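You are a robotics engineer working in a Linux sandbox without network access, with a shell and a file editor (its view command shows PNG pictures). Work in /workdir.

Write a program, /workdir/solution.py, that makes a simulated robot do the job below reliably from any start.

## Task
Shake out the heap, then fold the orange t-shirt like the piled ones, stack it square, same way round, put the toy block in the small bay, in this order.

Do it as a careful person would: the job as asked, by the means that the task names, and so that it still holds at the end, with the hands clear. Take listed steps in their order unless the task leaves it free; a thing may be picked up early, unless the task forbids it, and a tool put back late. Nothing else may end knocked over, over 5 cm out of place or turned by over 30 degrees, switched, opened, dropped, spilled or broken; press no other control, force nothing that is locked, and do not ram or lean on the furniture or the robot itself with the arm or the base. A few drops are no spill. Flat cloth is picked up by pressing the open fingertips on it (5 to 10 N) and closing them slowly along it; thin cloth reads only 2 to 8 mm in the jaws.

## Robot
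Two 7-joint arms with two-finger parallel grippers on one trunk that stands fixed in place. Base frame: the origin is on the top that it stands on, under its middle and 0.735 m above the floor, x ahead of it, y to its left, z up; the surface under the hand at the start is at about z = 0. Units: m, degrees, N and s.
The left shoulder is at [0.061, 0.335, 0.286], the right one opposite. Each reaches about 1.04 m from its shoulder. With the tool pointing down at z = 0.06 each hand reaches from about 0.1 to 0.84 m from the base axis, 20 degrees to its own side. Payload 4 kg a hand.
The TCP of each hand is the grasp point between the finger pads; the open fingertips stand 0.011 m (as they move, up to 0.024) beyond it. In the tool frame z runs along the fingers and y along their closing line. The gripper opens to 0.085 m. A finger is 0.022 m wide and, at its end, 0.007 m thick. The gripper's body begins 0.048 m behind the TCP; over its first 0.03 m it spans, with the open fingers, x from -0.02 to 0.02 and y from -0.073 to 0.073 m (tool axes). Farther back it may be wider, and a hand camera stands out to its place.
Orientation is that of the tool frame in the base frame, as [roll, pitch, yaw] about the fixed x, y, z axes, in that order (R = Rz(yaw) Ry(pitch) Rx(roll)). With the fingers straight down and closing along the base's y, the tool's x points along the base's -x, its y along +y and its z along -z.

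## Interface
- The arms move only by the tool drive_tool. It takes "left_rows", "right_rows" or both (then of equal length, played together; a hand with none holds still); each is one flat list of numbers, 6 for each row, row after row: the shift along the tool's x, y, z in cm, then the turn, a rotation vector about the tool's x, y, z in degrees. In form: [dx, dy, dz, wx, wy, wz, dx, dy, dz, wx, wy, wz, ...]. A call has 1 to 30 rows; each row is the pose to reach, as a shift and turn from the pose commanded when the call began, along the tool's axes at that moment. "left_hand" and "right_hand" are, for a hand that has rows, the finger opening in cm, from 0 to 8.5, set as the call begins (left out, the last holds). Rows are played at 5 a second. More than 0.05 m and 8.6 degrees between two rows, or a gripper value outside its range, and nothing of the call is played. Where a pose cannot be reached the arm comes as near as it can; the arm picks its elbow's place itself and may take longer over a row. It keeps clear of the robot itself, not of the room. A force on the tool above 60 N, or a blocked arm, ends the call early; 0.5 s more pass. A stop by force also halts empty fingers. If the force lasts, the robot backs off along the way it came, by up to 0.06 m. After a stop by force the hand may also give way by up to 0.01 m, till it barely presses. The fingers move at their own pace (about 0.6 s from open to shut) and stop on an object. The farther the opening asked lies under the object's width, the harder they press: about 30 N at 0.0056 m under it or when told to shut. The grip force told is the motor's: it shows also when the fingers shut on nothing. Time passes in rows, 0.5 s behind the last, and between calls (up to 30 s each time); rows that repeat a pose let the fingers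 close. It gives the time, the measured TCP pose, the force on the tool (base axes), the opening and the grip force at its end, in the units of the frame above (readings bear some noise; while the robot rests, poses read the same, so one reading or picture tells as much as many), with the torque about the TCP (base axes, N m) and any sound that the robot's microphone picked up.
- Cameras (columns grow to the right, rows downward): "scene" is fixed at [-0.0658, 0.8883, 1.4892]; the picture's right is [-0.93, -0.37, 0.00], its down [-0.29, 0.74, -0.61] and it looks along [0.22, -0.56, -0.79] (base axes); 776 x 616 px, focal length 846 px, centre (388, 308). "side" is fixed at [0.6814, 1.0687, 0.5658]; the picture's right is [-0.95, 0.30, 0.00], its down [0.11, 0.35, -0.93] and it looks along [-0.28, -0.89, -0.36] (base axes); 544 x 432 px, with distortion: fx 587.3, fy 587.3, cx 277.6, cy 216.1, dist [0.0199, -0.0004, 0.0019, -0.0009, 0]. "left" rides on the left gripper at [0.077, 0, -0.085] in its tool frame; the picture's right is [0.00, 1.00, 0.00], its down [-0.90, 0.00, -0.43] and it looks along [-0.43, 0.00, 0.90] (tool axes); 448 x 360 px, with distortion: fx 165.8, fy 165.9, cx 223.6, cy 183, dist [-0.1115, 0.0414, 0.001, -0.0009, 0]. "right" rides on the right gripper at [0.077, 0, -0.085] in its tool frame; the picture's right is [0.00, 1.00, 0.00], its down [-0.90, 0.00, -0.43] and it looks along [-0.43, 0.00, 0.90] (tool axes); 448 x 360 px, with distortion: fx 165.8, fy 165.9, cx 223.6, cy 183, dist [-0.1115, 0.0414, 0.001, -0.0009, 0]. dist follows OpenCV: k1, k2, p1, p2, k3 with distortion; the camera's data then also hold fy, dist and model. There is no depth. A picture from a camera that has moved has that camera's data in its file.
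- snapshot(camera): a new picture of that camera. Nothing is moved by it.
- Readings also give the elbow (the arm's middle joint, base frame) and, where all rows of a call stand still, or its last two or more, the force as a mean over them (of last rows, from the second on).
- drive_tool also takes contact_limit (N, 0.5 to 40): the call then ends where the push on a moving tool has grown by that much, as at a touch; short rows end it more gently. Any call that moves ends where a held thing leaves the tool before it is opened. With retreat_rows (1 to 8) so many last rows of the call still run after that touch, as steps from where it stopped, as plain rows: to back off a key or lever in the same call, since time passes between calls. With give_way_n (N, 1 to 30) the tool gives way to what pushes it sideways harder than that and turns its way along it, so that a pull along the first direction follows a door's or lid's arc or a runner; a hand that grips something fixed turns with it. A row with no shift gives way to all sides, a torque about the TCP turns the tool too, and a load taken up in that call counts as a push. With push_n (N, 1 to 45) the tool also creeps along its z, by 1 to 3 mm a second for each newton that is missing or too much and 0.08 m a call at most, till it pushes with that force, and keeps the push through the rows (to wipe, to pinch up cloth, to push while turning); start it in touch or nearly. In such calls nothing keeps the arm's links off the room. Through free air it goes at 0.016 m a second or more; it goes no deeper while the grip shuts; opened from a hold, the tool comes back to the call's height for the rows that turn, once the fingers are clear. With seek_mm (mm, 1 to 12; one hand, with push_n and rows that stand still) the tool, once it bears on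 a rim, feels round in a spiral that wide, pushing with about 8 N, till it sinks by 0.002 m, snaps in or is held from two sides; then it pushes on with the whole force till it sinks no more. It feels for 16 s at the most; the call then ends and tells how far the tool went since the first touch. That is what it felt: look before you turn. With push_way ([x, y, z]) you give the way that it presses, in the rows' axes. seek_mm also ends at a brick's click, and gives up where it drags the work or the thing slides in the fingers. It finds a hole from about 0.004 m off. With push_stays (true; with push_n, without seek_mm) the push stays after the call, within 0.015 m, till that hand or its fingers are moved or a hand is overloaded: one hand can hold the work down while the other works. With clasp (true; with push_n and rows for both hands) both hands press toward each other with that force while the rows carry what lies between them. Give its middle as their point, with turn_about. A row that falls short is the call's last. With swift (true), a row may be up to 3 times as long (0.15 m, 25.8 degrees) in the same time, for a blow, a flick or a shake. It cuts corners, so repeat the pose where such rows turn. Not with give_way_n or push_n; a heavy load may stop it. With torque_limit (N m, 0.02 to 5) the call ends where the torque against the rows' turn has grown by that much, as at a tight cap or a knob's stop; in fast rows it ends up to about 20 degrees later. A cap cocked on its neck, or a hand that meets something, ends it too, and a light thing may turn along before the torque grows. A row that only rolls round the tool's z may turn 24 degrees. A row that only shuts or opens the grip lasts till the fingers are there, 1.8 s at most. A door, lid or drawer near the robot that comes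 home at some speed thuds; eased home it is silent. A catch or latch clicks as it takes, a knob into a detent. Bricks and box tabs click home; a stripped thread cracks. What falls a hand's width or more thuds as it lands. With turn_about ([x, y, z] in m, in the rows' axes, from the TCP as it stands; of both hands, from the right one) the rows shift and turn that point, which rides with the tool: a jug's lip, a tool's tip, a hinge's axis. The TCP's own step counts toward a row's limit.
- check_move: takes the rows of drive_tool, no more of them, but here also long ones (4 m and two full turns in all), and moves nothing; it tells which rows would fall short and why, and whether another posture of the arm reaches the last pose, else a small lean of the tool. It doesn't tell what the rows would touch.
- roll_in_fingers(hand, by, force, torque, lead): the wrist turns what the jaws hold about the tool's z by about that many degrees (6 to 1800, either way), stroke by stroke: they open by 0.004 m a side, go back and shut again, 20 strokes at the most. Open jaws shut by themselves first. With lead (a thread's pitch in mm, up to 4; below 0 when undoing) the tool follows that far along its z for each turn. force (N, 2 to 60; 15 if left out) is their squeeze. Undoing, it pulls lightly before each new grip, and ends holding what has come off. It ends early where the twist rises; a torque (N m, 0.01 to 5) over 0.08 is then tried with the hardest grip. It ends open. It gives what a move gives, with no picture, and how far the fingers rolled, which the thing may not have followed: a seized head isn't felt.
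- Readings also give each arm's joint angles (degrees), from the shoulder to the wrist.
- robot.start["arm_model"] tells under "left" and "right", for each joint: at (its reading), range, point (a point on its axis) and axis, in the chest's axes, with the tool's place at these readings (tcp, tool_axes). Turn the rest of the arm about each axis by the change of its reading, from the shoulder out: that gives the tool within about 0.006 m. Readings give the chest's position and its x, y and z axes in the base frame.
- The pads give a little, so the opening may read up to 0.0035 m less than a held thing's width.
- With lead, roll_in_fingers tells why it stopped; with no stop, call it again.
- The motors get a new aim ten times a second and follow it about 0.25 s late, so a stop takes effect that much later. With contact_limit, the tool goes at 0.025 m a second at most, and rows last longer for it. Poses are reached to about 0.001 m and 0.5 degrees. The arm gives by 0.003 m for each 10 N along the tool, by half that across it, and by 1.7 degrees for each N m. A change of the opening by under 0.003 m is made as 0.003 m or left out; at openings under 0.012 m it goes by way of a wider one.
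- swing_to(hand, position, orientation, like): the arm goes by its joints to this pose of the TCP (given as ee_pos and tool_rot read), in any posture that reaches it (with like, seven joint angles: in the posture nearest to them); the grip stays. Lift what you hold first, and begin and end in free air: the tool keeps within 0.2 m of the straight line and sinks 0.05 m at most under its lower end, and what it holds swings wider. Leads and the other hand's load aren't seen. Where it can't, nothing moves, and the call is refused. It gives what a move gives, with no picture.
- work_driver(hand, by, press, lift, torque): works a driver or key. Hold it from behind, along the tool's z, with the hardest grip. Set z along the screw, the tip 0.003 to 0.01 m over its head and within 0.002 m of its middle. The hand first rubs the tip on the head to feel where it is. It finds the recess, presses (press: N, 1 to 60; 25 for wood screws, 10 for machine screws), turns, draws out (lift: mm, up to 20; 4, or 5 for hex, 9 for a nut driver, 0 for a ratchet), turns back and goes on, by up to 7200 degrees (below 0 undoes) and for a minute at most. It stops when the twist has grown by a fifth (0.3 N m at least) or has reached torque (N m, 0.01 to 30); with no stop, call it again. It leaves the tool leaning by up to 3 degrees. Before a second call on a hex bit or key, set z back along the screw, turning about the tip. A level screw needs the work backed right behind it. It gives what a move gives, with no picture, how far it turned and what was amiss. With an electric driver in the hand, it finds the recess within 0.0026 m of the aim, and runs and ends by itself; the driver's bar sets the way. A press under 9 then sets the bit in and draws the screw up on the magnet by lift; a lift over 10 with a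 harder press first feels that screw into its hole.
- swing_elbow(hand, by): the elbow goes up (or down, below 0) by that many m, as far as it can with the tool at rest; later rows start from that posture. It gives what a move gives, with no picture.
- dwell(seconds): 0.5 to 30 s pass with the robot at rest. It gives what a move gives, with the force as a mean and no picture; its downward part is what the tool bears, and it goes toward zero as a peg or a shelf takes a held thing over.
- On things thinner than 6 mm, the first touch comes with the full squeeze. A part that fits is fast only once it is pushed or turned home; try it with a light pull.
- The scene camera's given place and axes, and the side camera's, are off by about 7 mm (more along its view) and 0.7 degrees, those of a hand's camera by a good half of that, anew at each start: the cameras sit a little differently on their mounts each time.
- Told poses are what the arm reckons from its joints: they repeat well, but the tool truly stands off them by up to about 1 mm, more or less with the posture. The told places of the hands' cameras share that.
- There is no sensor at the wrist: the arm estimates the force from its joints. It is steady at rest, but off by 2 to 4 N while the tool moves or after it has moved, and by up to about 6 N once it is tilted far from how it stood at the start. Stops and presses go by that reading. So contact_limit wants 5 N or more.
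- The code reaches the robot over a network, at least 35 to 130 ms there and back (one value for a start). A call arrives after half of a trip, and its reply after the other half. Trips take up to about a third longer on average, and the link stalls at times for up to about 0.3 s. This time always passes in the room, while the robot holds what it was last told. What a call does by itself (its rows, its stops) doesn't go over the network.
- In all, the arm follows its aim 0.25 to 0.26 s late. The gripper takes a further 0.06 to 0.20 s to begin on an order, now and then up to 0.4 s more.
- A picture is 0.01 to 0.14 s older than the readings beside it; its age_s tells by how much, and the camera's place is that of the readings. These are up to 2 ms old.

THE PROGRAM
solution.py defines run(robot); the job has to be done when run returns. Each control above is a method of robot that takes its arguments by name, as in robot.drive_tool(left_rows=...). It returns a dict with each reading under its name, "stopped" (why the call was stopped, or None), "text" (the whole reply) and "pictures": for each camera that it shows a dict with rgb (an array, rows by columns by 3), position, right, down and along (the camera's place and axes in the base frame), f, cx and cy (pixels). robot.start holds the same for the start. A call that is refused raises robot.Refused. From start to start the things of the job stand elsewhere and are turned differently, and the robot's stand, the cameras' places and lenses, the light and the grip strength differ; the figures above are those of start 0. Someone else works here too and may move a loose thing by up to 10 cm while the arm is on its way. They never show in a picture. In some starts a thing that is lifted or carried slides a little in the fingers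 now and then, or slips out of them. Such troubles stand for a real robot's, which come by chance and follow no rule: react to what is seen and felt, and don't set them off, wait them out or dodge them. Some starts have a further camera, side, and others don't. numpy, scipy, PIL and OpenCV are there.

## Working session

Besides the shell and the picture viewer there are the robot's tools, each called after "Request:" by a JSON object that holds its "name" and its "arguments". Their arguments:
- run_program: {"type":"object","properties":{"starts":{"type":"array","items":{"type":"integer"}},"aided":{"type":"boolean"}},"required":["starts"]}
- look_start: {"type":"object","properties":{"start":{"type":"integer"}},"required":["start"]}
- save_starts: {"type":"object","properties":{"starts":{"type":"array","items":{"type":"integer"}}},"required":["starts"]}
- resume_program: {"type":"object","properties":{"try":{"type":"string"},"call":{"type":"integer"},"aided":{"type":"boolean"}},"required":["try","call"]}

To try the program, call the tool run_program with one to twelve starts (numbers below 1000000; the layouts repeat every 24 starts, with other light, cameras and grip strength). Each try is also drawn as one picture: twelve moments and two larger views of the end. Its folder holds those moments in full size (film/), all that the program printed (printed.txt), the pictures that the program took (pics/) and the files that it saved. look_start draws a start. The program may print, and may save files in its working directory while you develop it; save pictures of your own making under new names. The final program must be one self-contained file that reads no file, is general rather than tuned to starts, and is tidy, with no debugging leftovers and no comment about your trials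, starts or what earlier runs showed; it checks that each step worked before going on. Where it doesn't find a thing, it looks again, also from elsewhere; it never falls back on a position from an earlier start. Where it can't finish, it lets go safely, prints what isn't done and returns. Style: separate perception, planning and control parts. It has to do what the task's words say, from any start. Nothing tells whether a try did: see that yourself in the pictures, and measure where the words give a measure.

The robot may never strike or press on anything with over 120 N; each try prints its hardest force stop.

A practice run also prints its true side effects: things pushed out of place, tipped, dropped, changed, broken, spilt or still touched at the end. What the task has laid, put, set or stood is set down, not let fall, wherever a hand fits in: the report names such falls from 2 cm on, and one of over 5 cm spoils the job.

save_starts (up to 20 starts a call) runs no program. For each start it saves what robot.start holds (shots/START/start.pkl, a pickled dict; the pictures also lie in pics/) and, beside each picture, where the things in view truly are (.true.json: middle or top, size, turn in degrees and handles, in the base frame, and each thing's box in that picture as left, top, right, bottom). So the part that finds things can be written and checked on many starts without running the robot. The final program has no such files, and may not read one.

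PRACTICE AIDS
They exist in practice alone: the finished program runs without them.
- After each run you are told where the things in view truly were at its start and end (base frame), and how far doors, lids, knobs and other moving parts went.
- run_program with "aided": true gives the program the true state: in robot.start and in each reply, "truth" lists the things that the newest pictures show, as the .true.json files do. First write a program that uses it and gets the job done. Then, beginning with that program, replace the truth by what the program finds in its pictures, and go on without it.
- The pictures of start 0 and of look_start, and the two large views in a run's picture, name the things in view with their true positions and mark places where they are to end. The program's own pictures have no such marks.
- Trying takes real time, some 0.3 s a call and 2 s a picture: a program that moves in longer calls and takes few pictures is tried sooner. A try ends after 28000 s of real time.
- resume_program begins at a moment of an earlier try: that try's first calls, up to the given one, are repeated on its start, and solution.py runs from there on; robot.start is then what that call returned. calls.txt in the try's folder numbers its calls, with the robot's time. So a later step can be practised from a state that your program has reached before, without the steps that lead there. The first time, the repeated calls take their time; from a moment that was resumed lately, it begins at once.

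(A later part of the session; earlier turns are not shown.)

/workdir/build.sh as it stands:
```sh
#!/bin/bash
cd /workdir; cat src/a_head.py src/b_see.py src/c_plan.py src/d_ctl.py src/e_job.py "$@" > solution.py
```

```bash
cd /workdir; cat exp/dbg.py; ls exp tools; cat exp/vary0.py; cat exp/vary23.py 2>/dev/null
```

```text
# ================= practice wrapper (not part of the final program)
import os, re, pickle, time, traceback
_log = open('log.txt', 'w')
def log(*a):
    _log.write(' '.join(str(x) for x in a) + '\n'); _log.flush()
np.set_printoptions(precision=3, suppress=True, linewidth=200)

class Tap:
    def __init__(s, robot):
        s.r = robot; s.start = robot.start; s.Refused = robot.Refused; s.tag = 'x'; s.truth = {}; s.n = 0; s.note(robot.start); s.used = {}
    def note(s, r):
        t = r.get('truth') or []
        for th in (t.get('things', t) if isinstance(t, dict) else t):
            old = s.truth.get(th['name']); s.truth[th['name']] = th
            if old and 'centre' in th and 'orange' not in th['name'] and np.abs(np.subtract(old['centre'], th['centre'])).max() > 0.003: log('  MOVED', th['name'], old['centre'], th['centre'], th.get('yaw'), th.get('tilt'))
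            if 'orange' in th['name'] and (not old or old['centre'] != th['centre']): log('  truth', th['centre'], th['own_corners'], th['neck'], th['lies_open'], th['top_z'], th.get('corners'))
    def snapshot(s, camera):
        r = s.r.snapshot(camera=camera); s.n += 1; s.note(r); key = (s.tag, camera); s.used[key] = k = s.used.get(key, -1) + 1
        name = '%s%s_%s' % (s.tag, 'abcdefghijklmnopqrstuvwxyz'[k % 26] if k else '', camera); log('   #%d snap' % s.n, name)
        pickle.dump(r['pictures'][camera], open(name + '.pkl', 'wb')); return r
    def __getattr__(s, name):
        def call(**k):
            t = time.time()
            try: r = getattr(s.r, name)(**k)
            except s.Refused as e: log('   REFUSED', name, {a: b for a, b in k.items() if 'rows' not in a}, str(e)[:300]); raise
            s.n += 1
            log('   #%d' % s.n, name, len(k.get('left_rows', [])) // 6, {a: (round(b, 3) if isinstance(b, float) else b) for a, b in k.items() if 'rows' not in a}, 't', r.get('time_s'), 'real %.0f' % (time.time() - t), r.get('stopped'))
            if 'left_ee_pos' in r:
                for h in HANDS: log('     ', h[0], r[h + '_ee_pos'], r[h + '_contact_force'], 'w', r[h + '_grip_width'], r[h + '_gripper_force'], np.round(r[h + '_joint angles']).astype(int))
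            if name == 'check_move': log('      check', r['text'][:200].replace('\n', ' ')); return r
            extra = [l for l in r['text'].split('\n') if l and not l.startswith(('left_', 'right_', 'time_s', 'chest')) and 'joints allow' not in l]
            if extra: log('      !', extra)
            return r
        return call

def F(f): return 'None' if f is None else '%s %.1f' % (f.origin, f.heading) + (' %.3f x %.3f' % (f.length, f.width) if hasattr(f, 'length') else '')

def explain(room, motion):
    g = globals(); real = g['penalty']; out = []
    names = 'far near j6 j7 az j2 straight flip shelf back side table pole fixed'.split()
    for k, b in enumerate(motion):
        B = {}; row = []
        for h in HANDS:
            got = []; g['penalty'] = lambda x: (got.append(float(np.max(x))), real(x))[1]
            B[h] = room.posture(h, b.ways[h][None])[0][0]; g['penalty'] = real
            row += ['%s.%s %.3f' % (h[0], n, v) for n, v in zip(names, got) if v > 0.008]
        d = np.linalg.norm(B['left'][:, None] - B['right'], axis=2) - RADII[:, None] - RADII
        if d.min() < 0.012: row.append('pair%s %.3f' % (list(map(int, np.unravel_index(d.argmin(), d.shape))), d.min()))
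        if row: out.append('%d%s:' % (k, '*' if b.grip == 0 else '') + ' '.join(row))
    if out: log('     ?', ' | '.join(out))

_plan_motions, _run, TAP = plan_motions, run, None
def plan_motions(room, choices, start, reluctance):
    motions = _plan_motions(room, choices, start, reluctance); log(TAP.tag, 'strain 0', 'choices', len(choices), 'clear', len(motions)); return motions
_play = Arms.play
def play(arms, motion, elbows_up=True):
    if JOB and JOB[0].room: explain(JOB[0].room, motion)
    for h in HANDS: log('    ', h[0], ' '.join('%d:%d,%d' % (b.ways[h][3], *np.rint(b.ways[h][4:])) + ('*' if b.grip == 0 else '') for b in motion))
    log('     elbows_up', elbows_up, 'alone' if len({b.hands for b in motion if b.grip is not None}) > 1 and TAP.tag == 'side' else ''); return _play(arms, motion, elbows_up)
Arms.play = play
JOB = []; _init = Job.__init__
def init(job, robot): _init(job, robot); JOB[:] = [job]
Job.__init__ = init

TAGS = dict(survey='sv', spread='spread', is_spread='s1', fold_side='side', is_narrow='s3', fold_in_half='half', is_halved='s4',
            stack='stack', is_stacked='s5', put_block_away='block', is_tidy='s6')
def traced(name):
    inner = getattr(Job, name)
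    def outer(job, *a):
        outer_tag = TAP.tag; TAP.tag = TAGS[name]; t0 = time.process_time()
        try: r = inner(job, *a)
        except Setback as e: log('SETBACK', name, e); raise
        T = TAP.truth; note = ''
        if name == 'survey':
            note = ['cal', *(1000 * job.arms.offsets[h] for h in HANDS), 'wall', F(job.room.wall), 'side %.3f' % (job.room.wall.at(0, job.room.side_wall)[1]), 'block', F(job.block), 'pile', F(job.pile), 'tray', F(job.tray), 'laid', F(job.laid)]
        if name == 'is_spread' and job.shirt: s = job.shirt; note = [F(s.frame), 'w %.3f len %.3f' % (s.width, s.length), 'twist %.0f' % wrap(s.frame.heading - job.sleeves.frame.heading), job.sleeves.apart, job.sleeves.shoulders_out, s.frame.local(list(job.sleeves.tips.values())).ravel()]
        if name == 'is_narrow': note = [job.shirt.cuff(1), job.shirt.cuff(-1), 'hem %.3f %.3f' % (job.shirt.side(1, -.025), job.shirt.side(-1, -.025))]
        if name in ('is_halved', 'is_stacked') and job.folded and (name == 'is_halved' or job.on_pile):
            loc = job.folded.local; b = job.folded.frame; note = [F(b), 'all', np.ptp(loc, axis=0), 'widths', np.array([np.ptp(loc[abs(loc[:, 0] - a * b.length) < 0.005, 1]) if (abs(loc[:, 0] - a * b.length) < 0.005).any() else 0 for a in np.linspace(-0.42, 0.42, 6)])]
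            if name == 'is_stacked': note += ['off', job.pile.local(b.origin), '%.1f' % wrap(b.heading - job.pile.heading)]
        if name == 'stack' and 'folded teal t-shirt' not in T: note = ['pile true', F(job.pile)]
        if name == 'put_block_away': note = [F(job.block), job.in_bay]
        if name in ('survey', 'stack') and 'folded teal t-shirt' in T:
            t = T['folded teal t-shirt']; P = Frame(t['centre'], t['yaw'] + 90); note = list(note) + ['pile true', F(P), 'pile err', P.local(job.pile.origin), '%.1f' % wrap(job.pile.heading - P.heading), 'bay err', job.bay().origin - T['small bay']['top'][:2]]
        log('=', name, r, *note, 'cpu %.1f' % (time.process_time() - t0)); TAP.tag = outer_tag; return r
    setattr(Job, name, outer)
for _name in TAGS: traced(_name)

def named(name, tag):
    inner = globals()[name]
    def outer(*a):
        if TAP.tag == 'spread': TAP.tag = tag
        return inner(*a)
    globals()[name] = outer
for _n, _t in (('shake_out', 'heap'), ('open_collar', 'flap'), ('close_collar', 'close'), ('shake_again', 'again')): named(_n, _t)

_drive = Arms.drive
def drive(arms, paths, **o):
    n = _drive(arms, paths, **o); log('      off', *(np.round(1000 * (arms.measured(h)[0] - arms.aim[h][0]), 1) for h in HANDS), *(['BALK', n, len(paths)] if n < len(paths) else [])); return n
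Arms.drive = drive

_stays = Job.block_stays
def stays(job, view, leeway):
    before = job.block; r = _stays(job, view, leeway); t = TAP.truth.get('toy block', {})
    log('= stays', r, F(before), '->', F(job.block), 'true', t.get('centre'), t.get('yaw')); return r
Job.block_stays = stays

def run(robot):
    global TAP
    m = re.search(r'start(\d+)', os.getcwd()); number = int(m.group(1)) if m else 0
    TAP = Tap(robot); VARY(number // 24 % 12); log('tune', TUNE)
    try: _run(TAP)
    except Exception: log('CRASH', traceback.format_exc()); print('crash')
exp:
base.py
dbg.py
dry.py
dry2.py
e1.py
e2.py
e3.py
e4.py
job5.py
rooms.py
vary0.py
vary10.py
vary11.py
vary16.py
vary17.py
vary18.py
vary19.py
vary22.py
vary23.py

tools:
cal.py
cal2.py
chain.py
collar.py
crease.py
cyc.py
drawn.py
dry.py
fin.py
first.py
flap.py
flap2.py
flare.py
geo.py
grips.py
joints.py
kin.py
mock.py
mock2.py
mont.py
neck.py
neckrow.py
place.py
rooms.py
s.py
seq.py
sides.py
st.py
stages.py
swivel.py
v.py

def VARY(k): pass

def VARY(k):
    if k % 2: TUNE['side_stroke'] = ((0, 0), (0.002, 0), (0.015, 0.014), (0.02, 0.05))
```

```bash
cd /workdir; cat > exp/vary24.py <<'EOF'

def VARY(k):
    inner = fold_side
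    if k == 9: globals()['fold_side'] = lambda *a: inner(*a)[6:12]
    if k == 10: globals()['fold_side'] = lambda *a: inner(*a)[12:]
EOF
./build.sh exp/dbg.py exp/vary24.py; python -c "import ast;ast.parse(open('solution.py').read())"; cp -r src src_024
```

```text
(no output)
```

Request:
{"name": "run_program", "arguments": {"starts": [2887,2911,2935,2975,2999,3010,3040,3060,3089,3099,3124,3149], "aided": true}}

```text
start 2887: the program ran to its end; ended at 290 s after 137 calls; force stops 0; side effects: none; picture: runs/024_start2887/film.png
truly, at the start (base frame, m): orange t-shirt middle [0.48, 0.159, 0.032], its own corners (two of the hem, then the upper outer ends) [[0.435, 0.093, 0.001], [0.473, 0.155, 0.001], [0.588, 0.137, 0.001], [0.386, 0.163, 0.001]], the middle of its top edge [0.55, 0.211, 0.005], 21% lying open; toy block middle [0.02, 0.149, 0.02], turned -25.0 degrees; small bay top [0.453, -0.422, 0.005], turned -41.0 degrees; folded teal t-shirt middle [0.563, -0.292, 0.036], turned -40.0 degrees; folded blue t-shirt middle [0.576, -0.285, 0.015], turned -43.0 degrees; memory tray middle [0.545, -0.318, 0.009], turned -41.0 degrees; packet of labels middle [0.452, 0.426, 0.025], turned -48.0 degrees; packet of paper clips middle [0.532, 0.352, 0.021], turned -42.0 degrees; packet of rubber bands middle [0.615, 0.275, 0.03], turned -45.0 degrees
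truly, at the end (base frame, m): orange t-shirt middle [0.566, -0.301, 0.062], its own corners (two of the hem, then the upper outer ends) [[0.568, -0.215, 0.055], [0.645, -0.268, 0.057], [0.607, -0.222, 0.049], [0.645, -0.319, 0.066]], the middle of its top edge [0.628, -0.227, 0.056], 26% lying open; toy block middle [0.463, -0.414, 0.025], turned -131.0 degrees; small bay top [0.453, -0.422, 0.005], turned -41.0 degrees; folded teal t-shirt middle [0.563, -0.292, 0.036], turned -40.0 degrees; memory tray middle [0.545, -0.318, 0.009], turned -41.0 degrees; folded blue t-shirt middle [0.576, -0.285, 0.015], turned -43.0 degrees
The shirt is folded and stacked, and the block is in the small bay.

start 2911: the program ran to its end; ended at 268 s after 128 calls; force stops 0; side effects: none; picture: runs/024_start2911/film.png
truly, at the start (base frame, m): orange t-shirt middle [0.48, 0.159, 0.032], its own corners (two of the hem, then the upper outer ends) [[0.435, 0.093, 0.001], [0.473, 0.155, 0.001], [0.588, 0.137, 0.001], [0.386, 0.163, 0.001]], the middle of its top edge [0.55, 0.211, 0.005], 21% lying open; toy block middle [0.02, 0.149, 0.02], turned -25.0 degrees; small bay top [0.453, -0.422, 0.005], turned -41.0 degrees; folded teal t-shirt middle [0.563, -0.292, 0.036], turned -40.0 degrees; folded blue t-shirt middle [0.576, -0.285, 0.015], turned -43.0 degrees; memory tray middle [0.545, -0.318, 0.009], turned -41.0 degrees; packet of rubber bands middle [0.615, 0.275, 0.03], turned -45.0 degrees; packet of paper clips middle [0.532, 0.352, 0.021], turned -42.0 degrees; packet of labels middle [0.452, 0.426, 0.025], turned -48.0 degrees; packet of price tags middle [0.689, 0.189, 0.025], turned -48.0 degrees; blue towel middle [0.773, -0.099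, 0.01], its own corners [[0.811, -0.322, 0.001], [0.995, -0.193, 0.001], [0.665, 0.116, 0.001], [0.569, -0.035, 0.001]], 59% lying open
truly, at the end (base frame, m): orange t-shirt middle [0.56, -0.297, 0.062], its own corners (two of the hem, then the upper outer ends) [[0.576, -0.242, 0.054], [0.649, -0.268, 0.052], [0.551, -0.215, 0.048], [0.629, -0.274, 0.065]], the middle of its top edge [0.638, -0.214, 0.048], 25% lying open; toy block middle [0.456, -0.421, 0.025], turned -132.0 degrees; small bay top [0.453, -0.422, 0.005], turned -41.0 degrees; folded teal t-shirt middle [0.563, -0.292, 0.036], turned -40.0 degrees; memory tray middle [0.545, -0.318, 0.009], turned -41.0 degrees; folded blue t-shirt middle [0.576, -0.285, 0.015], turned -43.0 degrees
The shirt is folded and stacked, and the block is in the small bay.

start 2935: the program ran to its end; ended at 297 s after 153 calls; force stops 0; side effects: none; picture: runs/024_start2935/film.png
truly, at the start (base frame, m): orange t-shirt middle [0.48, 0.159, 0.032], its own corners (two of the hem, then the upper outer ends) [[0.435, 0.093, 0.001], [0.473, 0.155, 0.001], [0.588, 0.137, 0.001], [0.386, 0.163, 0.001]], the middle of its top edge [0.55, 0.211, 0.005], 21% lying open; toy block middle [0.02, 0.149, 0.02], turned -25.0 degrees; small bay top [0.453, -0.422, 0.005], turned -41.0 degrees; folded teal t-shirt middle [0.563, -0.292, 0.036], turned -40.0 degrees; folded blue t-shirt middle [0.576, -0.285, 0.015], turned -43.0 degrees; memory tray middle [0.545, -0.318, 0.009], turned -41.0 degrees; packet of paper clips middle [0.532, 0.352, 0.021], turned -42.0 degrees; packet of labels middle [0.452, 0.426, 0.025], turned -48.0 degrees
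truly, at the end (base frame, m): orange t-shirt middle [0.558, -0.298, 0.061], its own corners (two of the hem, then the upper outer ends) [[0.569, -0.236, 0.051], [0.668, -0.301, 0.053], [0.606, -0.224, 0.048], [0.598, -0.279, 0.066]], the middle of its top edge [0.627, -0.197, 0.048], 30% lying open; toy block middle [0.458, -0.42, 0.025], turned -131.0 degrees; small bay top [0.453, -0.422, 0.005], turned -41.0 degrees; folded teal t-shirt middle [0.563, -0.292, 0.036], turned -40.0 degrees; memory tray middle [0.545, -0.318, 0.009], turned -41.0 degrees; folded blue t-shirt middle [0.576, -0.285, 0.015], turned -43.0 degrees; brown shipping box back bottom flap middle [0.284, -0.622, -0.123], turned to 0.0 degrees (shut 90.0, open 0.0); brown shipping box left bottom flap middle [0.142, -0.474, -0.126], turned to 0.0 degrees (shut 90.0, open 0.0); brown shipping box front bottom flap middle [0.164, -0.502, -0.133], turned to 0.0 degrees (shut 90.0, open 0.0)
truly, parts that move: brown shipping box left bottom flap turns from 90 (shut) to 0 (open) degrees: 0 at the start, 0 to 0 on the way, 0 at the end; brown shipping box front bottom flap turns from 90 (shut) to 0 (open) degrees: 0 at the start, 0 to 0 on the way, 0 at the end; brown shipping box right bottom flap turns from 90 (shut) to 0 (open) degrees: -0 at the start, -0 to -0 on the way, -0 at the end; brown shipping box back bottom flap turns from 90 (shut) to 0 (open) degrees: 0 at the start, 0 to 0 on the way, 0 at the end
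The shirt is folded and stacked, and the block is in the small bay.

start 2975: the program ran to its end; ended at 274 s after 134 calls; force stops 0; side effects: none; picture: runs/024_start2975/film.png
truly, at the start (base frame, m): orange t-shirt middle [0.597, 0.271, 0.032], its own corners (two of the hem, then the upper outer ends) [[0.518, 0.274, 0.001], [0.59, 0.275, 0.001], [0.637, 0.168, 0.001], [0.549, 0.353, 0.001]], the middle of its top edge [0.678, 0.241, 0.005], 21% lying open; toy block middle [0.302, 0.579, 0.02], turned -81.0 degrees; small bay top [0.173, -0.102, 0.005], turned -98.0 degrees; folded teal t-shirt middle [0.342, -0.122, 0.036], turned -97.0 degrees; folded blue t-shirt middle [0.351, -0.137, 0.015], turned -99.0 degrees; memory tray middle [0.311, -0.121, 0.009], turned -98.0 degrees
truly, at the end (base frame, m): orange t-shirt middle [0.356, -0.078, 0.063], its own corners (two of the hem, then the upper outer ends) [[0.46, -0.05, 0.036], [0.395, -0.087, 0.048], [0.24, -0.22, 0.036], [0.425, -0.096, 0.055]], the middle of its top edge [0.453, -0.119, 0.054], 28% lying open; toy block middle [0.302, 0.579, 0.02], turned -81.0 degrees; small bay top [0.173, -0.102, 0.005], turned -98.0 degrees; folded teal t-shirt middle [0.341, -0.123, 0.036], turned -96.0 degrees; folded blue t-shirt middle [0.351, -0.137, 0.015], turned -98.0 degrees; memory tray middle [0.311, -0.121, 0.009], turned -98.0 degrees
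truly, parts that move: brown shipping box left bottom flap turns from 90 (shut) to 0 (open) degrees: 0 at the start, 0 to 0 on the way, 0 at the end; brown shipping box front bottom flap turns from 90 (shut) to 0 (open) degrees: 0 at the start, 0 to 0 on the way, 0 at the end; brown shipping box back bottom flap turns from 90 (shut) to 0 (open) degrees: 0 at the start, 0 to 0 on the way, 0 at the end
Stopped at stacking it: it does not look right. Not done: stacking it; putting the block in the small bay

start 2999: the program ran to its end; ended at 249 s after 121 calls; force stops 0; side effects: none; picture: runs/024_start2999/film.png
truly, at the start (base frame, m): orange t-shirt middle [0.597, 0.271, 0.032], its own corners (two of the hem, then the upper outer ends) [[0.518, 0.274, 0.001], [0.59, 0.275, 0.001], [0.637, 0.168, 0.001], [0.549, 0.353, 0.001]], the middle of its top edge [0.678, 0.241, 0.005], 21% lying open; toy block middle [0.302, 0.579, 0.02], turned -81.0 degrees; small bay top [0.173, -0.102, 0.005], turned -98.0 degrees; folded teal t-shirt middle [0.342, -0.122, 0.036], turned -97.0 degrees; folded blue t-shirt middle [0.351, -0.137, 0.015], turned -99.0 degrees; memory tray middle [0.311, -0.121, 0.009], turned -98.0 degrees
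truly, at the end (base frame, m): orange t-shirt middle [0.339, -0.123, 0.062], its own corners (two of the hem, then the upper outer ends) [[0.422, -0.095, 0.06], [0.414, -0.17, 0.054], [0.406, -0.067, 0.062], [0.369, -0.175, 0.075]], the middle of its top edge [0.416, -0.14, 0.064], 23% lying open; toy block middle [0.172, -0.105, 0.025], turned 172.0 degrees; small bay top [0.173, -0.102, 0.005], turned -98.0 degrees; folded teal t-shirt middle [0.342, -0.122, 0.036], turned -97.0 degrees; memory tray middle [0.311, -0.121, 0.009], turned -98.0 degrees; folded blue t-shirt middle [0.351, -0.137, 0.015], turned -99.0 degrees; brown shipping box back bottom flap middle [-0.039, -0.141, -0.123], turned to 0.0 degrees (shut 90.0, open 0.0)
truly, parts that move: brown shipping box left bottom flap turns from 90 (shut) to 0 (open) degrees: 0 at the start, 0 to 0 on the way, 0 at the end; brown shipping box front bottom flap turns from 90 (shut) to 0 (open) degrees: 0 at the start, 0 to 0 on the way, 0 at the end; brown shipping box back bottom flap turns from 90 (shut) to 0 (open) degrees: 0 at the start, 0 to 0 on the way, 0 at the end
The shirt is folded and stacked, and the block is in the small bay.

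start 3010: the program ran to its end; ended at 226 s after 115 calls; force stops 0; side effects: none; picture: runs/024_start3010/film.png
truly, at the start (base frame, m): orange t-shirt middle [0.681, 0.275, 0.032], its own corners (two of the hem, then the upper outer ends) [[0.603, 0.288, 0.001], [0.675, 0.28, 0.001], [0.708, 0.169, 0.001], [0.644, 0.362, 0.001]], the middle of its top edge [0.758, 0.235, 0.005], 21% lying open; toy block middle [0.363, 0.556, 0.02], turned -99.0 degrees; small bay top [0.21, -0.212, 0.005], turned -89.0 degrees; folded teal t-shirt middle [0.38, -0.205, 0.036], turned -87.0 degrees; folded blue t-shirt middle [0.391, -0.211, 0.015], turned -90.0 degrees; memory tray middle [0.349, -0.209, 0.009], turned -89.0 degrees
truly, at the end (base frame, m): orange t-shirt middle [0.369, -0.207, 0.061], its own corners (two of the hem, then the upper outer ends) [[0.457, -0.162, 0.055], [0.458, -0.238, 0.053], [0.366, -0.24, 0.062], [0.38, -0.239, 0.068]], the middle of its top edge [0.473, -0.213, 0.05], 26% lying open; toy block middle [0.21, -0.212, 0.025], turned 92.0 degrees; small bay top [0.21, -0.212, 0.005], turned -89.0 degrees; folded teal t-shirt middle [0.38, -0.205, 0.036], turned -87.0 degrees; memory tray middle [0.349, -0.209, 0.009], turned -89.0 degrees; folded blue t-shirt middle [0.391, -0.211, 0.015], turned -90.0 degrees; brown shipping box back wall middle [0.105, -0.191, -0.123], turned to 178.0 degrees (shut 90.0, open 0.0); brown shipping box left wall middle [0.105, 0.014, -0.126], turned to 2.0 degrees (shut 90.0, open 0.0); brown shipping box back bottom flap middle [0.011, -0.191, -0.123], turned to 0.0 degrees (shut 90.0, open 0.0); brown shipping box right bottom flap middle [0.015, -0.226, -0.13],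 turned to -0.0 degrees (shut 90.0, open 0.0); brown shipping box front bottom flap middle [0.011, -0.021, -0.133], turned to 0.0 degrees (shut 90.0, open 0.0); brown shipping box left bottom flap middle [0.015, 0.014, -0.126], turned to 0.0 degrees (shut 90.0, open 0.0)
truly, parts that move: brown shipping box left wall turns from 90 (shut) to 0 (open) degrees: 2 at the start, 2 to 2 on the way, 2 at the end; brown shipping box left bottom flap turns from 90 (shut) to 0 (open) degrees: 0 at the start, 0 to 0 on the way, 0 at the end; brown shipping box front bottom flap turns from 90 (shut) to 0 (open) degrees: 0 at the start, 0 to 0 on the way, 0 at the end; brown shipping box back wall turns from 90 (shut) to 0 (open) degrees: 178 at the start, 178 to 178 on the way, 178 at the end; brown shipping box back bottom flap turns from 90 (shut) to 0 (open) degrees: 0 at the start, 0 to 0 on the way, 0 at the end; brown shipping box right bottom flap turns from 90 (shut) to 0 (open) degrees: -0 at the start, -0 to -0 on the way, -0 at the end
The shirt is folded and stacked, and the block is in the small bay.

start 3040: the program ran to its end; ended at 244 s after 119 calls; force stops 0; side effects: none; picture: runs/024_start3040/film.png
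truly, at the start (base frame, m): orange t-shirt middle [0.645, 0.215, 0.032], its own corners (two of the hem, then the upper outer ends) [[0.565, 0.215, 0.001], [0.638, 0.219, 0.001], [0.688, 0.114, 0.001], [0.594, 0.295, 0.001]], the middle of its top edge [0.727, 0.188, 0.005], 20% lying open; toy block middle [0.373, 0.562, 0.02], turned -97.0 degrees; small bay top [0.223, -0.242, 0.005], turned -73.0 degrees; folded teal t-shirt middle [0.384, -0.187, 0.036], turned -71.0 degrees; folded blue t-shirt middle [0.397, -0.188, 0.015], turned -74.0 degrees; memory tray middle [0.355, -0.2, 0.009], turned -73.0 degrees
truly, at the end (base frame, m): orange t-shirt middle [0.383, -0.19, 0.06], its own corners (two of the hem, then the upper outer ends) [[0.433, -0.131, 0.056], [0.476, -0.222, 0.06], [0.426, -0.144, 0.051], [0.438, -0.232, 0.065]], the middle of its top edge [0.478, -0.166, 0.048], 27% lying open; toy block middle [0.225, -0.244, 0.025], turned -162.0 degrees; small bay top [0.223, -0.242, 0.005], turned -73.0 degrees; folded teal t-shirt middle [0.384, -0.187, 0.036], turned -71.0 degrees; memory tray middle [0.355, -0.2, 0.009], turned -73.0 degrees; folded blue t-shirt middle [0.397, -0.188, 0.015], turned -74.0 degrees
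The shirt is folded and stacked, and the block is in the small bay.

start 3060: the program ran to its end; ended at 404 s after 190 calls; force stops 0; side effects: none; picture: runs/024_start3060/film.png
truly, at the start (base frame, m): orange t-shirt middle [0.687, 0.152, 0.032], its own corners (two of the hem, then the upper outer ends) [[0.608, 0.145, 0.001], [0.68, 0.156, 0.001], [0.74, 0.056, 0.001], [0.629, 0.227, 0.001]], the middle of its top edge [0.771, 0.133, 0.005], 20% lying open; toy block middle [0.383, 0.411, 0.02], turned -107.0 degrees; small bay top [0.218, -0.324, 0.005], turned -104.0 degrees; folded teal t-shirt middle [0.384, -0.362, 0.036], turned -103.0 degrees; folded blue t-shirt middle [0.392, -0.374, 0.015], turned -105.0 degrees; memory tray middle [0.353, -0.357, 0.009], turned -104.0 degrees
truly, at the end (base frame, m): orange t-shirt middle [0.435, 0.099, 0.009], its own corners (two of the hem, then the upper outer ends) [[0.475, 0.341, 0.002], [0.546, 0.095, 0.002], [0.253, -0.101, 0.011], [0.626, 0.148, 0.012]], the middle of its top edge [0.47, -0.055, 0.002], 57% lying open; toy block middle [0.383, 0.411, 0.02], turned -107.0 degrees; small bay top [0.218, -0.324, 0.005], turned -104.0 degrees; folded teal t-shirt middle [0.384, -0.362, 0.036], turned -103.0 degrees
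Stopped at shaking out the shirt: it does not look right. Not done: shaking out the shirt; folding its sides; folding it in half; stacking it; putting the block in the small bay

start 3089: the program ran to its end; ended at 259 s after 134 calls; force stops 0; side effects: none; picture: runs/024_start3089/film.png
truly, at the start (base frame, m): orange t-shirt middle [0.63, 0.015, 0.032], its own corners (two of the hem, then the upper outer ends) [[0.556, -0.015, 0.001], [0.622, 0.016, 0.001], [0.709, -0.062, 0.001], [0.553, 0.07, 0.001]], the middle of its top edge [0.716, 0.021, 0.005], 21% lying open; toy block middle [0.336, 0.238, 0.02], turned -86.0 degrees; small bay top [0.175, -0.555, 0.005], turned -93.0 degrees; folded teal t-shirt middle [0.345, -0.562, 0.036], turned -92.0 degrees; folded blue t-shirt middle [0.355, -0.573, 0.015], turned -95.0 degrees; memory tray middle [0.314, -0.564, 0.009], turned -93.0 degrees
truly, at the end (base frame, m): orange t-shirt middle [0.342, -0.564, 0.06], its own corners (two of the hem, then the upper outer ends) [[0.392, -0.554, 0.055], [0.427, -0.633, 0.051], [0.416, -0.517, 0.054], [0.378, -0.606, 0.07]], the middle of its top edge [0.455, -0.582, 0.048], 26% lying open; toy block middle [0.177, -0.558, 0.025], turned 177.0 degrees; small bay top [0.175, -0.555, 0.005], turned -93.0 degrees; folded teal t-shirt middle [0.345, -0.562, 0.036], turned -92.0 degrees; memory tray middle [0.314, -0.564, 0.009], turned -93.0 degrees; folded blue t-shirt middle [0.355, -0.573, 0.015], turned -95.0 degrees
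The shirt is folded and stacked, and the block is in the small bay.

start 3099: the program ran to its end; ended at 19 s after 11 calls; force stops 0; side effects: none; picture: runs/024_start3099/film.png
truly, at the start (base frame, m): orange t-shirt middle [0.709, 0.169, 0.032], its own corners (two of the hem, then the upper outer ends) [[0.632, 0.151, 0.001], [0.702, 0.171, 0.001], [0.774, 0.08, 0.001], [0.643, 0.235, 0.001]], the middle of its top edge [0.796, 0.16, 0.005], 20% lying open; toy block middle [0.388, 0.463, 0.02], turned -97.0 degrees; small bay top [0.234, -0.313, 0.005], turned -68.0 degrees; folded teal t-shirt middle [0.39, -0.246, 0.036], turned -67.0 degrees; folded blue t-shirt middle [0.403, -0.25, 0.015], turned -69.0 degrees; memory tray middle [0.363, -0.261, 0.009], turned -68.0 degrees; blue towel middle [0.727, -0.267, 0.01], its own corners [[0.596, -0.451, 0.001], [0.817, -0.49, 0.001], [0.802, -0.039, 0.001], [0.628, -0.077, 0.001]], 59% lying open
truly, at the end (base frame, m): orange t-shirt middle [0.709, 0.169, 0.032], its own corners (two of the hem, then the upper outer ends) [[0.632, 0.151, 0.001], [0.702, 0.171, 0.001], [0.774, 0.08, 0.001], [0.643, 0.235, 0.001]], the middle of its top edge [0.796, 0.16, 0.005], 20% lying open; toy block middle [0.388, 0.463, 0.02], turned -97.0 degrees; small bay top [0.234, -0.313, 0.005], turned -68.0 degrees; folded teal t-shirt middle [0.39, -0.246, 0.036], turned -67.0 degrees; folded blue t-shirt middle [0.403, -0.25, 0.015], turned -69.0 degrees; memory tray middle [0.363, -0.261, 0.009], turned -68.0 degrees; packet of labels middle [0.871, 0.332, 0.025], turned -93.0 degrees
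crash

start 3124: the program ran to its end; ended at 233 s after 112 calls; force stops 0; side effects: none; picture: runs/024_start3124/film.png
truly, at the start (base frame, m): orange t-shirt middle [0.723, 0.197, 0.032], its own corners (two of the hem, then the upper outer ends) [[0.643, 0.199, 0.001], [0.716, 0.201, 0.001], [0.763, 0.094, 0.001], [0.675, 0.278, 0.001]], the middle of its top edge [0.804, 0.167, 0.005], 21% lying open; toy block middle [0.382, 0.432, 0.02], turned -116.0 degrees; small bay top [0.252, -0.299, 0.005], turned -76.0 degrees; folded teal t-shirt middle [0.417, -0.256, 0.036], turned -75.0 degrees; folded blue t-shirt middle [0.43, -0.254, 0.015], turned -78.0 degrees; memory tray middle [0.387, -0.266, 0.009], turned -76.0 degrees
truly, at the end (base frame, m): orange t-shirt middle [0.406, -0.253, 0.062], its own corners (two of the hem, then the upper outer ends) [[0.469, -0.221, 0.058], [0.503, -0.274, 0.053], [0.407, -0.285, 0.055], [0.441, -0.242, 0.072]], the middle of its top edge [0.515, -0.222, 0.048], 25% lying open; toy block middle [0.254, -0.303, 0.025], turned -167.0 degrees; small bay top [0.252, -0.299, 0.005], turned -76.0 degrees; folded teal t-shirt middle [0.417, -0.256, 0.036], turned -75.0 degrees; memory tray middle [0.387, -0.266, 0.009], turned -76.0 degrees; folded blue t-shirt middle [0.43, -0.254, 0.015], turned -78.0 degrees
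The shirt is folded and stacked, and the block is in the small bay.

start 3149: the program ran to its end; ended at 229 s after 114 calls; force stops 0; side effects: none; picture: runs/024_start3149/film.png
truly, at the start (base frame, m): orange t-shirt middle [0.716, 0.005, 0.032], its own corners (two of the hem, then the upper outer ends) [[0.637, 0.004, 0.001], [0.71, 0.009, 0.001], [0.762, -0.095, 0.001], [0.664, 0.084, 0.001]], the middle of its top edge [0.799, -0.021, 0.005], 21% lying open; toy block middle [0.37, 0.342, 0.02], turned -108.0 degrees; small bay top [0.261, -0.289, 0.005], turned -111.0 degrees; folded teal t-shirt middle [0.421, -0.347, 0.036], turned -110.0 degrees; folded blue t-shirt middle [0.427, -0.356, 0.015], turned -113.0 degrees; memory tray middle [0.39, -0.339, 0.009], turned -111.0 degrees
truly, at the end (base frame, m): orange t-shirt middle [0.416, -0.346, 0.059], its own corners (two of the hem, then the upper outer ends) [[0.516, -0.341, 0.055], [0.485, -0.438, 0.051], [0.44, -0.364, 0.052], [0.426, -0.401, 0.061]], the middle of its top edge [0.514, -0.386, 0.048], 28% lying open; toy block middle [0.262, -0.291, 0.025], turned 158.0 degrees; small bay top [0.261, -0.289, 0.005], turned -111.0 degrees; folded teal t-shirt middle [0.421, -0.347, 0.036], turned -110.0 degrees; memory tray middle [0.39, -0.339, 0.009], turned -111.0 degrees; folded blue t-shirt middle [0.427, -0.356, 0.015], turned -113.0 degrees
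The shirt is folded and stacked, and the block is in the small bay.
```

```bash
cd /workdir; grep -A14 CRASH runs/024_start3099/log.txt | tail -8; for s in 2975 3060; do echo == $s; grep -E "^=|SETBACK|REFUSED|BALK|strain|MOVED|alone|\?" runs/024_start$s/log.txt | cut -c1-260; done; python -m tools.fin 024
```

```text
    act()
    ~~~^^
  File "solution.py", line 1444, in outer
    try: r = inner(job, *a)
             ~~~~~^^^^^^^^^
  File "solution.py", line 1250, in survey
    self.laid = choose_work_place(self.room, free_room([view for view in views if view.on_hand], cloth, solids))
                ~~~~~~~~~~~~~~~~~^^^^^^^^^^^^^^^^^^^^^^^^^^^^^^^^^^^^^^^^^^^^^^^^^^^^^^^^^^^^^^^^^^^^^^^^^^^^^^^
== 2975
sv strain 0 choices 4 clear 4
sv strain 0 choices 2 clear 2
= survey None cal [-2.108  0.782  6.021] [-0.001 -1.87   0.439] wall [0.823 0.141] 1.3 side -0.407 block [0.3   0.578] 10.3 0.039 x 0.039 pile [ 0.34  -0.124] -5.3 0.210 x 0.173 tray [ 0.314 -0.125] 172.8 0.356 x 0.245 laid [0.59  0.443] 36.0 pile true [ 0.342
s1 strain 0 choices 4 clear 4
= is_spread False [0.649 0.308] 38.0 w 0.177 len 0.131 twist 8 False True [-0.065  0.116 -0.099 -0.115] cpu 0.1
heap strain 0 choices 1 clear 1
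= spread None cpu 0.4
s1 strain 0 choices 4 clear 4
= is_spread False [0.583 0.447] 37.2 w 0.320 len 0.279 twist -4 True False [-0.294  0.236 -0.263 -0.211] cpu 0.1
flap strain 0 choices 3 clear 3
= spread None cpu 0.2
s1 strain 0 choices 4 clear 4
= is_spread True [0.534 0.434] 41.6 w 0.317 len 0.381 twist 2 True True [-0.302  0.237 -0.318 -0.225] cpu 0.1
= is_narrow False [-0.297  0.238] [-0.31  -0.228] hem 0.148 -0.154 cpu 0.1
side strain 0 choices 18 clear 5
= fold_side None cpu 1.2
s3 strain 0 choices 4 clear 4
= is_narrow False [-0.29   0.096] [-0.307 -0.227] hem 0.090 -0.130 cpu 0.1
side strain 0 choices 18 clear 12
= fold_side None cpu 1.1
s3 strain 0 choices 4 clear 4
= is_narrow False [-0.273  0.153] [-0.244 -0.041] hem 0.092 -0.060 cpu 0.1
side strain 0 choices 18 clear 12
= fold_side None cpu 1.1
s3 strain 0 choices 4 clear 4
= is_narrow True [-0.277  0.099] [-0.269 -0.1  ] hem 0.037 -0.073 cpu 0.1
= is_halved False [0.403 0.315] 36.1 0.382 x 0.142 all [0.403 0.192] widths [0.134 0.188 0.152 0.13  0.117 0.108] cpu 0.1
half strain 0 choices 3 clear 3
= fold_in_half None cpu 0.2
s4 strain 0 choices 4 clear 4
= is_halved True [0.52  0.381] 47.8 0.177 x 0.215 all [0.205 0.244] widths [0.214 0.237 0.224 0.208 0.19  0.153] cpu 0.1
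= is_stacked False cpu 0.0
= is_halved True [0.52  0.381] 47.8 0.177 x 0.215 all [0.205 0.244] widths [0.214 0.237 0.224 0.208 0.19  0.153] cpu 0.1
stack strain 0 choices 2 clear 2
stack strain 0 choices 3 clear 3
     ? 7:l.j7 0.008 | 8*:l.j7 0.008
= stack None pile true [ 0.342 -0.122] -7.0 pile err [-0.001 -0.003] 1.3 bay err [ 0.005 -0.005] cpu 0.5
s5 strain 0 choices 4 clear 4
= is_stacked False [ 0.371 -0.103] 13.8 0.180 x 0.214 all [0.217 0.244] widths [0.23  0.233 0.225 0.201 0.185 0.168] off [0.029 0.025] 19.5 cpu 0.1
stack strain 0 choices 3 clear 3
     ? 8:r.near 0.016 | 9:r.near 0.018 r.j7 0.009 | 10*:r.near 0.018 r.j7 0.009
= stack None pile true [ 0.342 -0.122] -7.0 pile err [-0.001 -0.003] 1.3 bay err [ 0.006 -0.002] cpu 0.2
s5 strain 0 choices 4 clear 4
= is_stacked False [ 0.351 -0.104] 5.3 0.178 x 0.216 all [0.232 0.229] widths [0.217 0.225 0.219 0.205 0.181 0.169] off [0.009 0.022] 11.0 cpu 0.1
stack strain 0 choices 3 clear 1
     ? 8:l.straight 0.009 r.j7 0.009 | 9:r.j7 0.009 | 10*:r.j7 0.009
= stack None pile true [ 0.341 -0.123] -6.0 pile err [-0.    -0.002] 0.3 bay err [ 0.005 -0.002] cpu 0.3
s5 strain 0 choices 4 clear 4
= is_stacked False [ 0.361 -0.099] 1.5 0.188 x 0.212 all [0.244 0.236] widths [0.198 0.226 0.214 0.2   0.19  0.174] off [0.018 0.027] 7.2 cpu 0.1
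== 3060
sv strain 0 choices 4 clear 4
sv strain 0 choices 2 clear 2
= survey None cal [1.8   5.401 1.918] [ 1.802 -1.412 -4.   ] wall [ 0.877 -0.061] 0.7 side -0.563 block [0.38  0.412] 73.3 0.035 x 0.038 pile [ 0.383 -0.363] -12.1 0.211 x 0.173 tray [ 0.358 -0.361] 166.1 0.357 x 0.245 laid [ 0.602 -0.04 ] -30.0 pile true [ 0.
s1 strain 0 choices 4 clear 4
= is_spread False [0.774 0.113] -20.9 w 0.153 len 0.169 twist 10 False True [-0.111  0.096 -0.138 -0.053] cpu 0.1
heap strain 0 choices 1 clear 1
= spread None cpu 0.4
s1 strain 0 choices 4 clear 4
= is_spread False [ 0.613 -0.032] -29.4 w 0.325 len 0.275 twist -1 True False [-0.291  0.238 -0.281 -0.207] cpu 0.1
flap strain 0 choices 3 clear 3
= spread None cpu 0.2
s1 strain 0 choices 4 clear 4
= is_spread False [0.57 0.09] -9.0 w 0.319 len 0.360 twist 13 True True [-0.231  0.221 -0.331 -0.211] cpu 0.2
close strain 0 choices 3 clear 3
close strain 0 choices 4 clear 4
close strain 0 choices 1 clear 1
= spread None cpu 0.6
s1 strain 0 choices 4 clear 4
s1 strain 0 choices 4 clear 4
= is_spread False [0.563 0.147] -5.5 w 0.326 len 0.209 twist 19 True False [-0.123  0.18  -0.282 -0.271] cpu 0.1
again strain 0 choices 1 clear 1
= spread None cpu 0.2
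s1 strain 0 choices 4 clear 4
s1 strain 0 choices 4 clear 4
= is_spread False [0.583 0.132] -4.2 w 0.342 len 0.224 twist 31 True True [-0.042  0.197 -0.304 -0.246] cpu 0.2
close strain 0 choices 3 clear 3
     ? 5:r.j7 0.010 | 6:r.j7 0.010 | 7*:r.j7 0.010
close strain 0 choices 4 clear 4
close strain 0 choices 1 clear 1
= spread None cpu 0.5
s1 strain 0 choices 4 clear 4
= is_spread False [ 0.583 -0.027] -26.3 w 0.332 len 0.219 twist 1 True False [-0.265  0.277 -0.276 -0.202] cpu 0.1
again strain 0 choices 1 clear 1
= spread None cpu 0.2
s1 strain 0 choices 4 clear 4
= is_spread False [ 0.582 -0.027] -29.4 w 0.334 len 0.229 twist -0 True False [-0.271  0.266 -0.268 -0.216] cpu 0.1
again strain 0 choices 1 clear 1
= spread None cpu 0.2
s1 strain 0 choices 4 clear 4
= is_spread False [0.568 0.001] -28.0 w 0.337 len 0.212 twist -2 True False [-0.263  0.253 -0.245 -0.224] cpu 0.1
again strain 0 choices 1 clear 1
= spread None cpu 0.2
s1 strain 0 choices 4 clear 4
= is_spread False [ 0.556 -0.012] -27.0 w 0.342 len 0.215 twist 0 True False [-0.247  0.275 -0.25  -0.206] cpu 0.1
again strain 0 choices 1 clear 1
= spread None cpu 0.2
s1 strain 0 choices 4 clear 4
= is_spread False [ 0.543 -0.016] -25.0 w 0.352 len 0.213 twist 1 True False [-0.232  0.29  -0.243 -0.198] cpu 0.1
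again strain 0 choices 1 clear 1
= spread None cpu 0.2
s1 strain 0 choices 4 clear 4
= is_spread False [0.556 0.016] -26.8 w 0.339 len 0.219 twist -3 True False [-0.243  0.253 -0.222 -0.232] cpu 0.1
again strain 0 choices 1 clear 1
= spread None cpu 0.2
s1 strain 0 choices 4 clear 4
= is_spread False [ 0.536 -0.006] -26.5 w 0.344 len 0.212 twist -3 True False [-0.233  0.281 -0.209 -0.209] cpu 0.1
again strain 0 choices 1 clear 1
= spread None cpu 0.2
s1 strain 0 choices 4 clear 4
= is_spread False [0.556 0.015] -27.3 w 0.339 len 0.217 twist -3 True False [-0.238  0.251 -0.21  -0.238] cpu 0.1
2887 T 204x195 all [227 215] w [152 175 196 207 208 166] off [-4  0] 0.3 | box 64,100 -88,75 -108,-69 95,-110 neck [92 -8] top 88 open 0.26
2911 T 225x164 all [240 181] w [153 156 161 173 172 164] off [ 3 -4] -2.1 | box 93,69 -98,78 -105,-68 113,-91 neck [108  -7] top 94 open 0.25
2935 T 228x196 all [238 208] w [163 179 194 207 207 201] off [ 3 -1] -2.7 | box 103,93 -109,84 -112,-71 98,-101 neck [114  12] top 86 open 0.30
2975 F 188x212 all [244 236] w [198 226 214 200 190 174] off [18 27] 7.2 | box -53,131 -104,-97 10,-88 98,139 neck [111  16] top 103 open 0.28
2999 T 202x171 all [223 195] w [157 161 166 175 187 179] off [-2 -1] -0.9 | box -95,79 -95,-78 103,-95 68,95 neck [76 -9] top 89 open 0.23
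3010 T 213x172 all [228 184] w [158 166 172 174 180 158] off [-1  1] -1.3 | box 97,74 -103,83 -112,-68 99,-81 neck [ 92 -13] top 86 open 0.26
3040 T 216x194 all [235 208] w [164 187 190 195 204 183] off [4 5] -4.0 | box 98,71 -90,84 -105,-73 102,-95 neck [ 96 -11] top 86 open 0.27
3060 -
3089 T 219x174 all [235 183] w [166 166 171 177 183 174] off [ 4 -3] -1.7 | box -102,77 -107,-71 105,-96 96,81 neck [111 -16] top 85 open 0.26
3099 -
3124 T 219x162 all [239 169] w [156 158 165 164 163 141] off [1 3] 0.2 | box 89,83 -104,85 -105,-69 115,-54 neck [103   7] top 91 open 0.25
3149 T 218x189 all [229 200] w [172 182 185 193 196 183] off [1 1] -1.5 | box -103,92 -105,-81 94,-90 86,94 neck [101  -5] top 81 open 0.28
```

View /workdir/out/a.png

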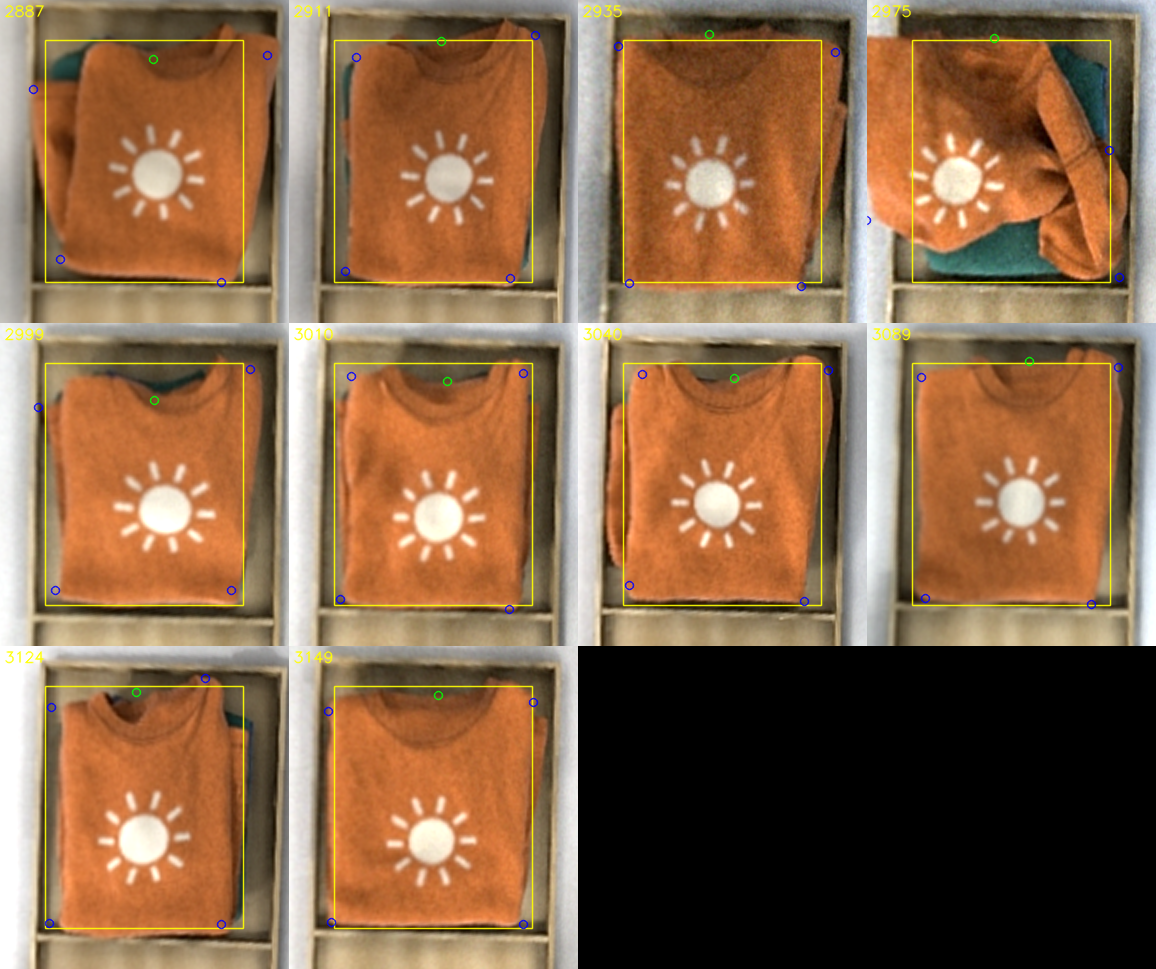

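```bash
cd /workdir; cat tools/chain.py; python -m tools.chain 024 2975 2887 2999 3040
```

```text
"""python -m tools.chain RUN starts..: last spread look, each side fold, packet, pile"""
from tools.s import *
from tools.stages import fused
import re
S=mod(); ims=[];lab=[]; res=0.0021
for d in dirs(int(sys.argv[1])):
    n=d.split('start')[-1]
    if sys.argv[2:] and n not in sys.argv[2:]: continue
    txt=open(d+'/log.txt').read(); m=re.findall(r'= is_spread True \[(.*?)\] (\S+)',txt)[-1]; F=S.Frame(np.array(m[0].split(),float),float(m[1]))
    T=lambda p:sorted({os.path.basename(f).split('_')[0] for f in glob.glob(f'{d}/{p}*_right.pkl')})
    row=[]
    for t,w in [(t,.54) for t in T('s1')[-2:]]+[(T('s3')[0],.42),(T('s3')[-1],.26),(T('s4')[-1],.26)]:
        o=fused(d,t,(0.5,w),res,0.006,F.heading+180,F.at(-0.205)); W=o.shape[1]; o[::6,W//2]=(255,255,0); row.append(o)
    P=re.findall(r'pile true \[(.*?)\] (\S+)',txt)[-1] if 'pile true' in txt else re.findall(r' pile \[(.*?)\] (\S+)',txt)[-1]
    row.append(fused(d,T('s5')[0],(0.5,.26),res,0.06,float(P[1]),np.array(P[0].split(),float)))
    o=np.hstack(row); cv2.putText(o,n,(4,16),0,0.6,(0,255,255),2); ims.append(o)
W=max(o.shape[1] for o in ims); cv2.imwrite('out/a.png',np.vstack([np.pad(o,((0,0),(0,W-o.shape[1]),(0,0))) for o in ims]))
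```

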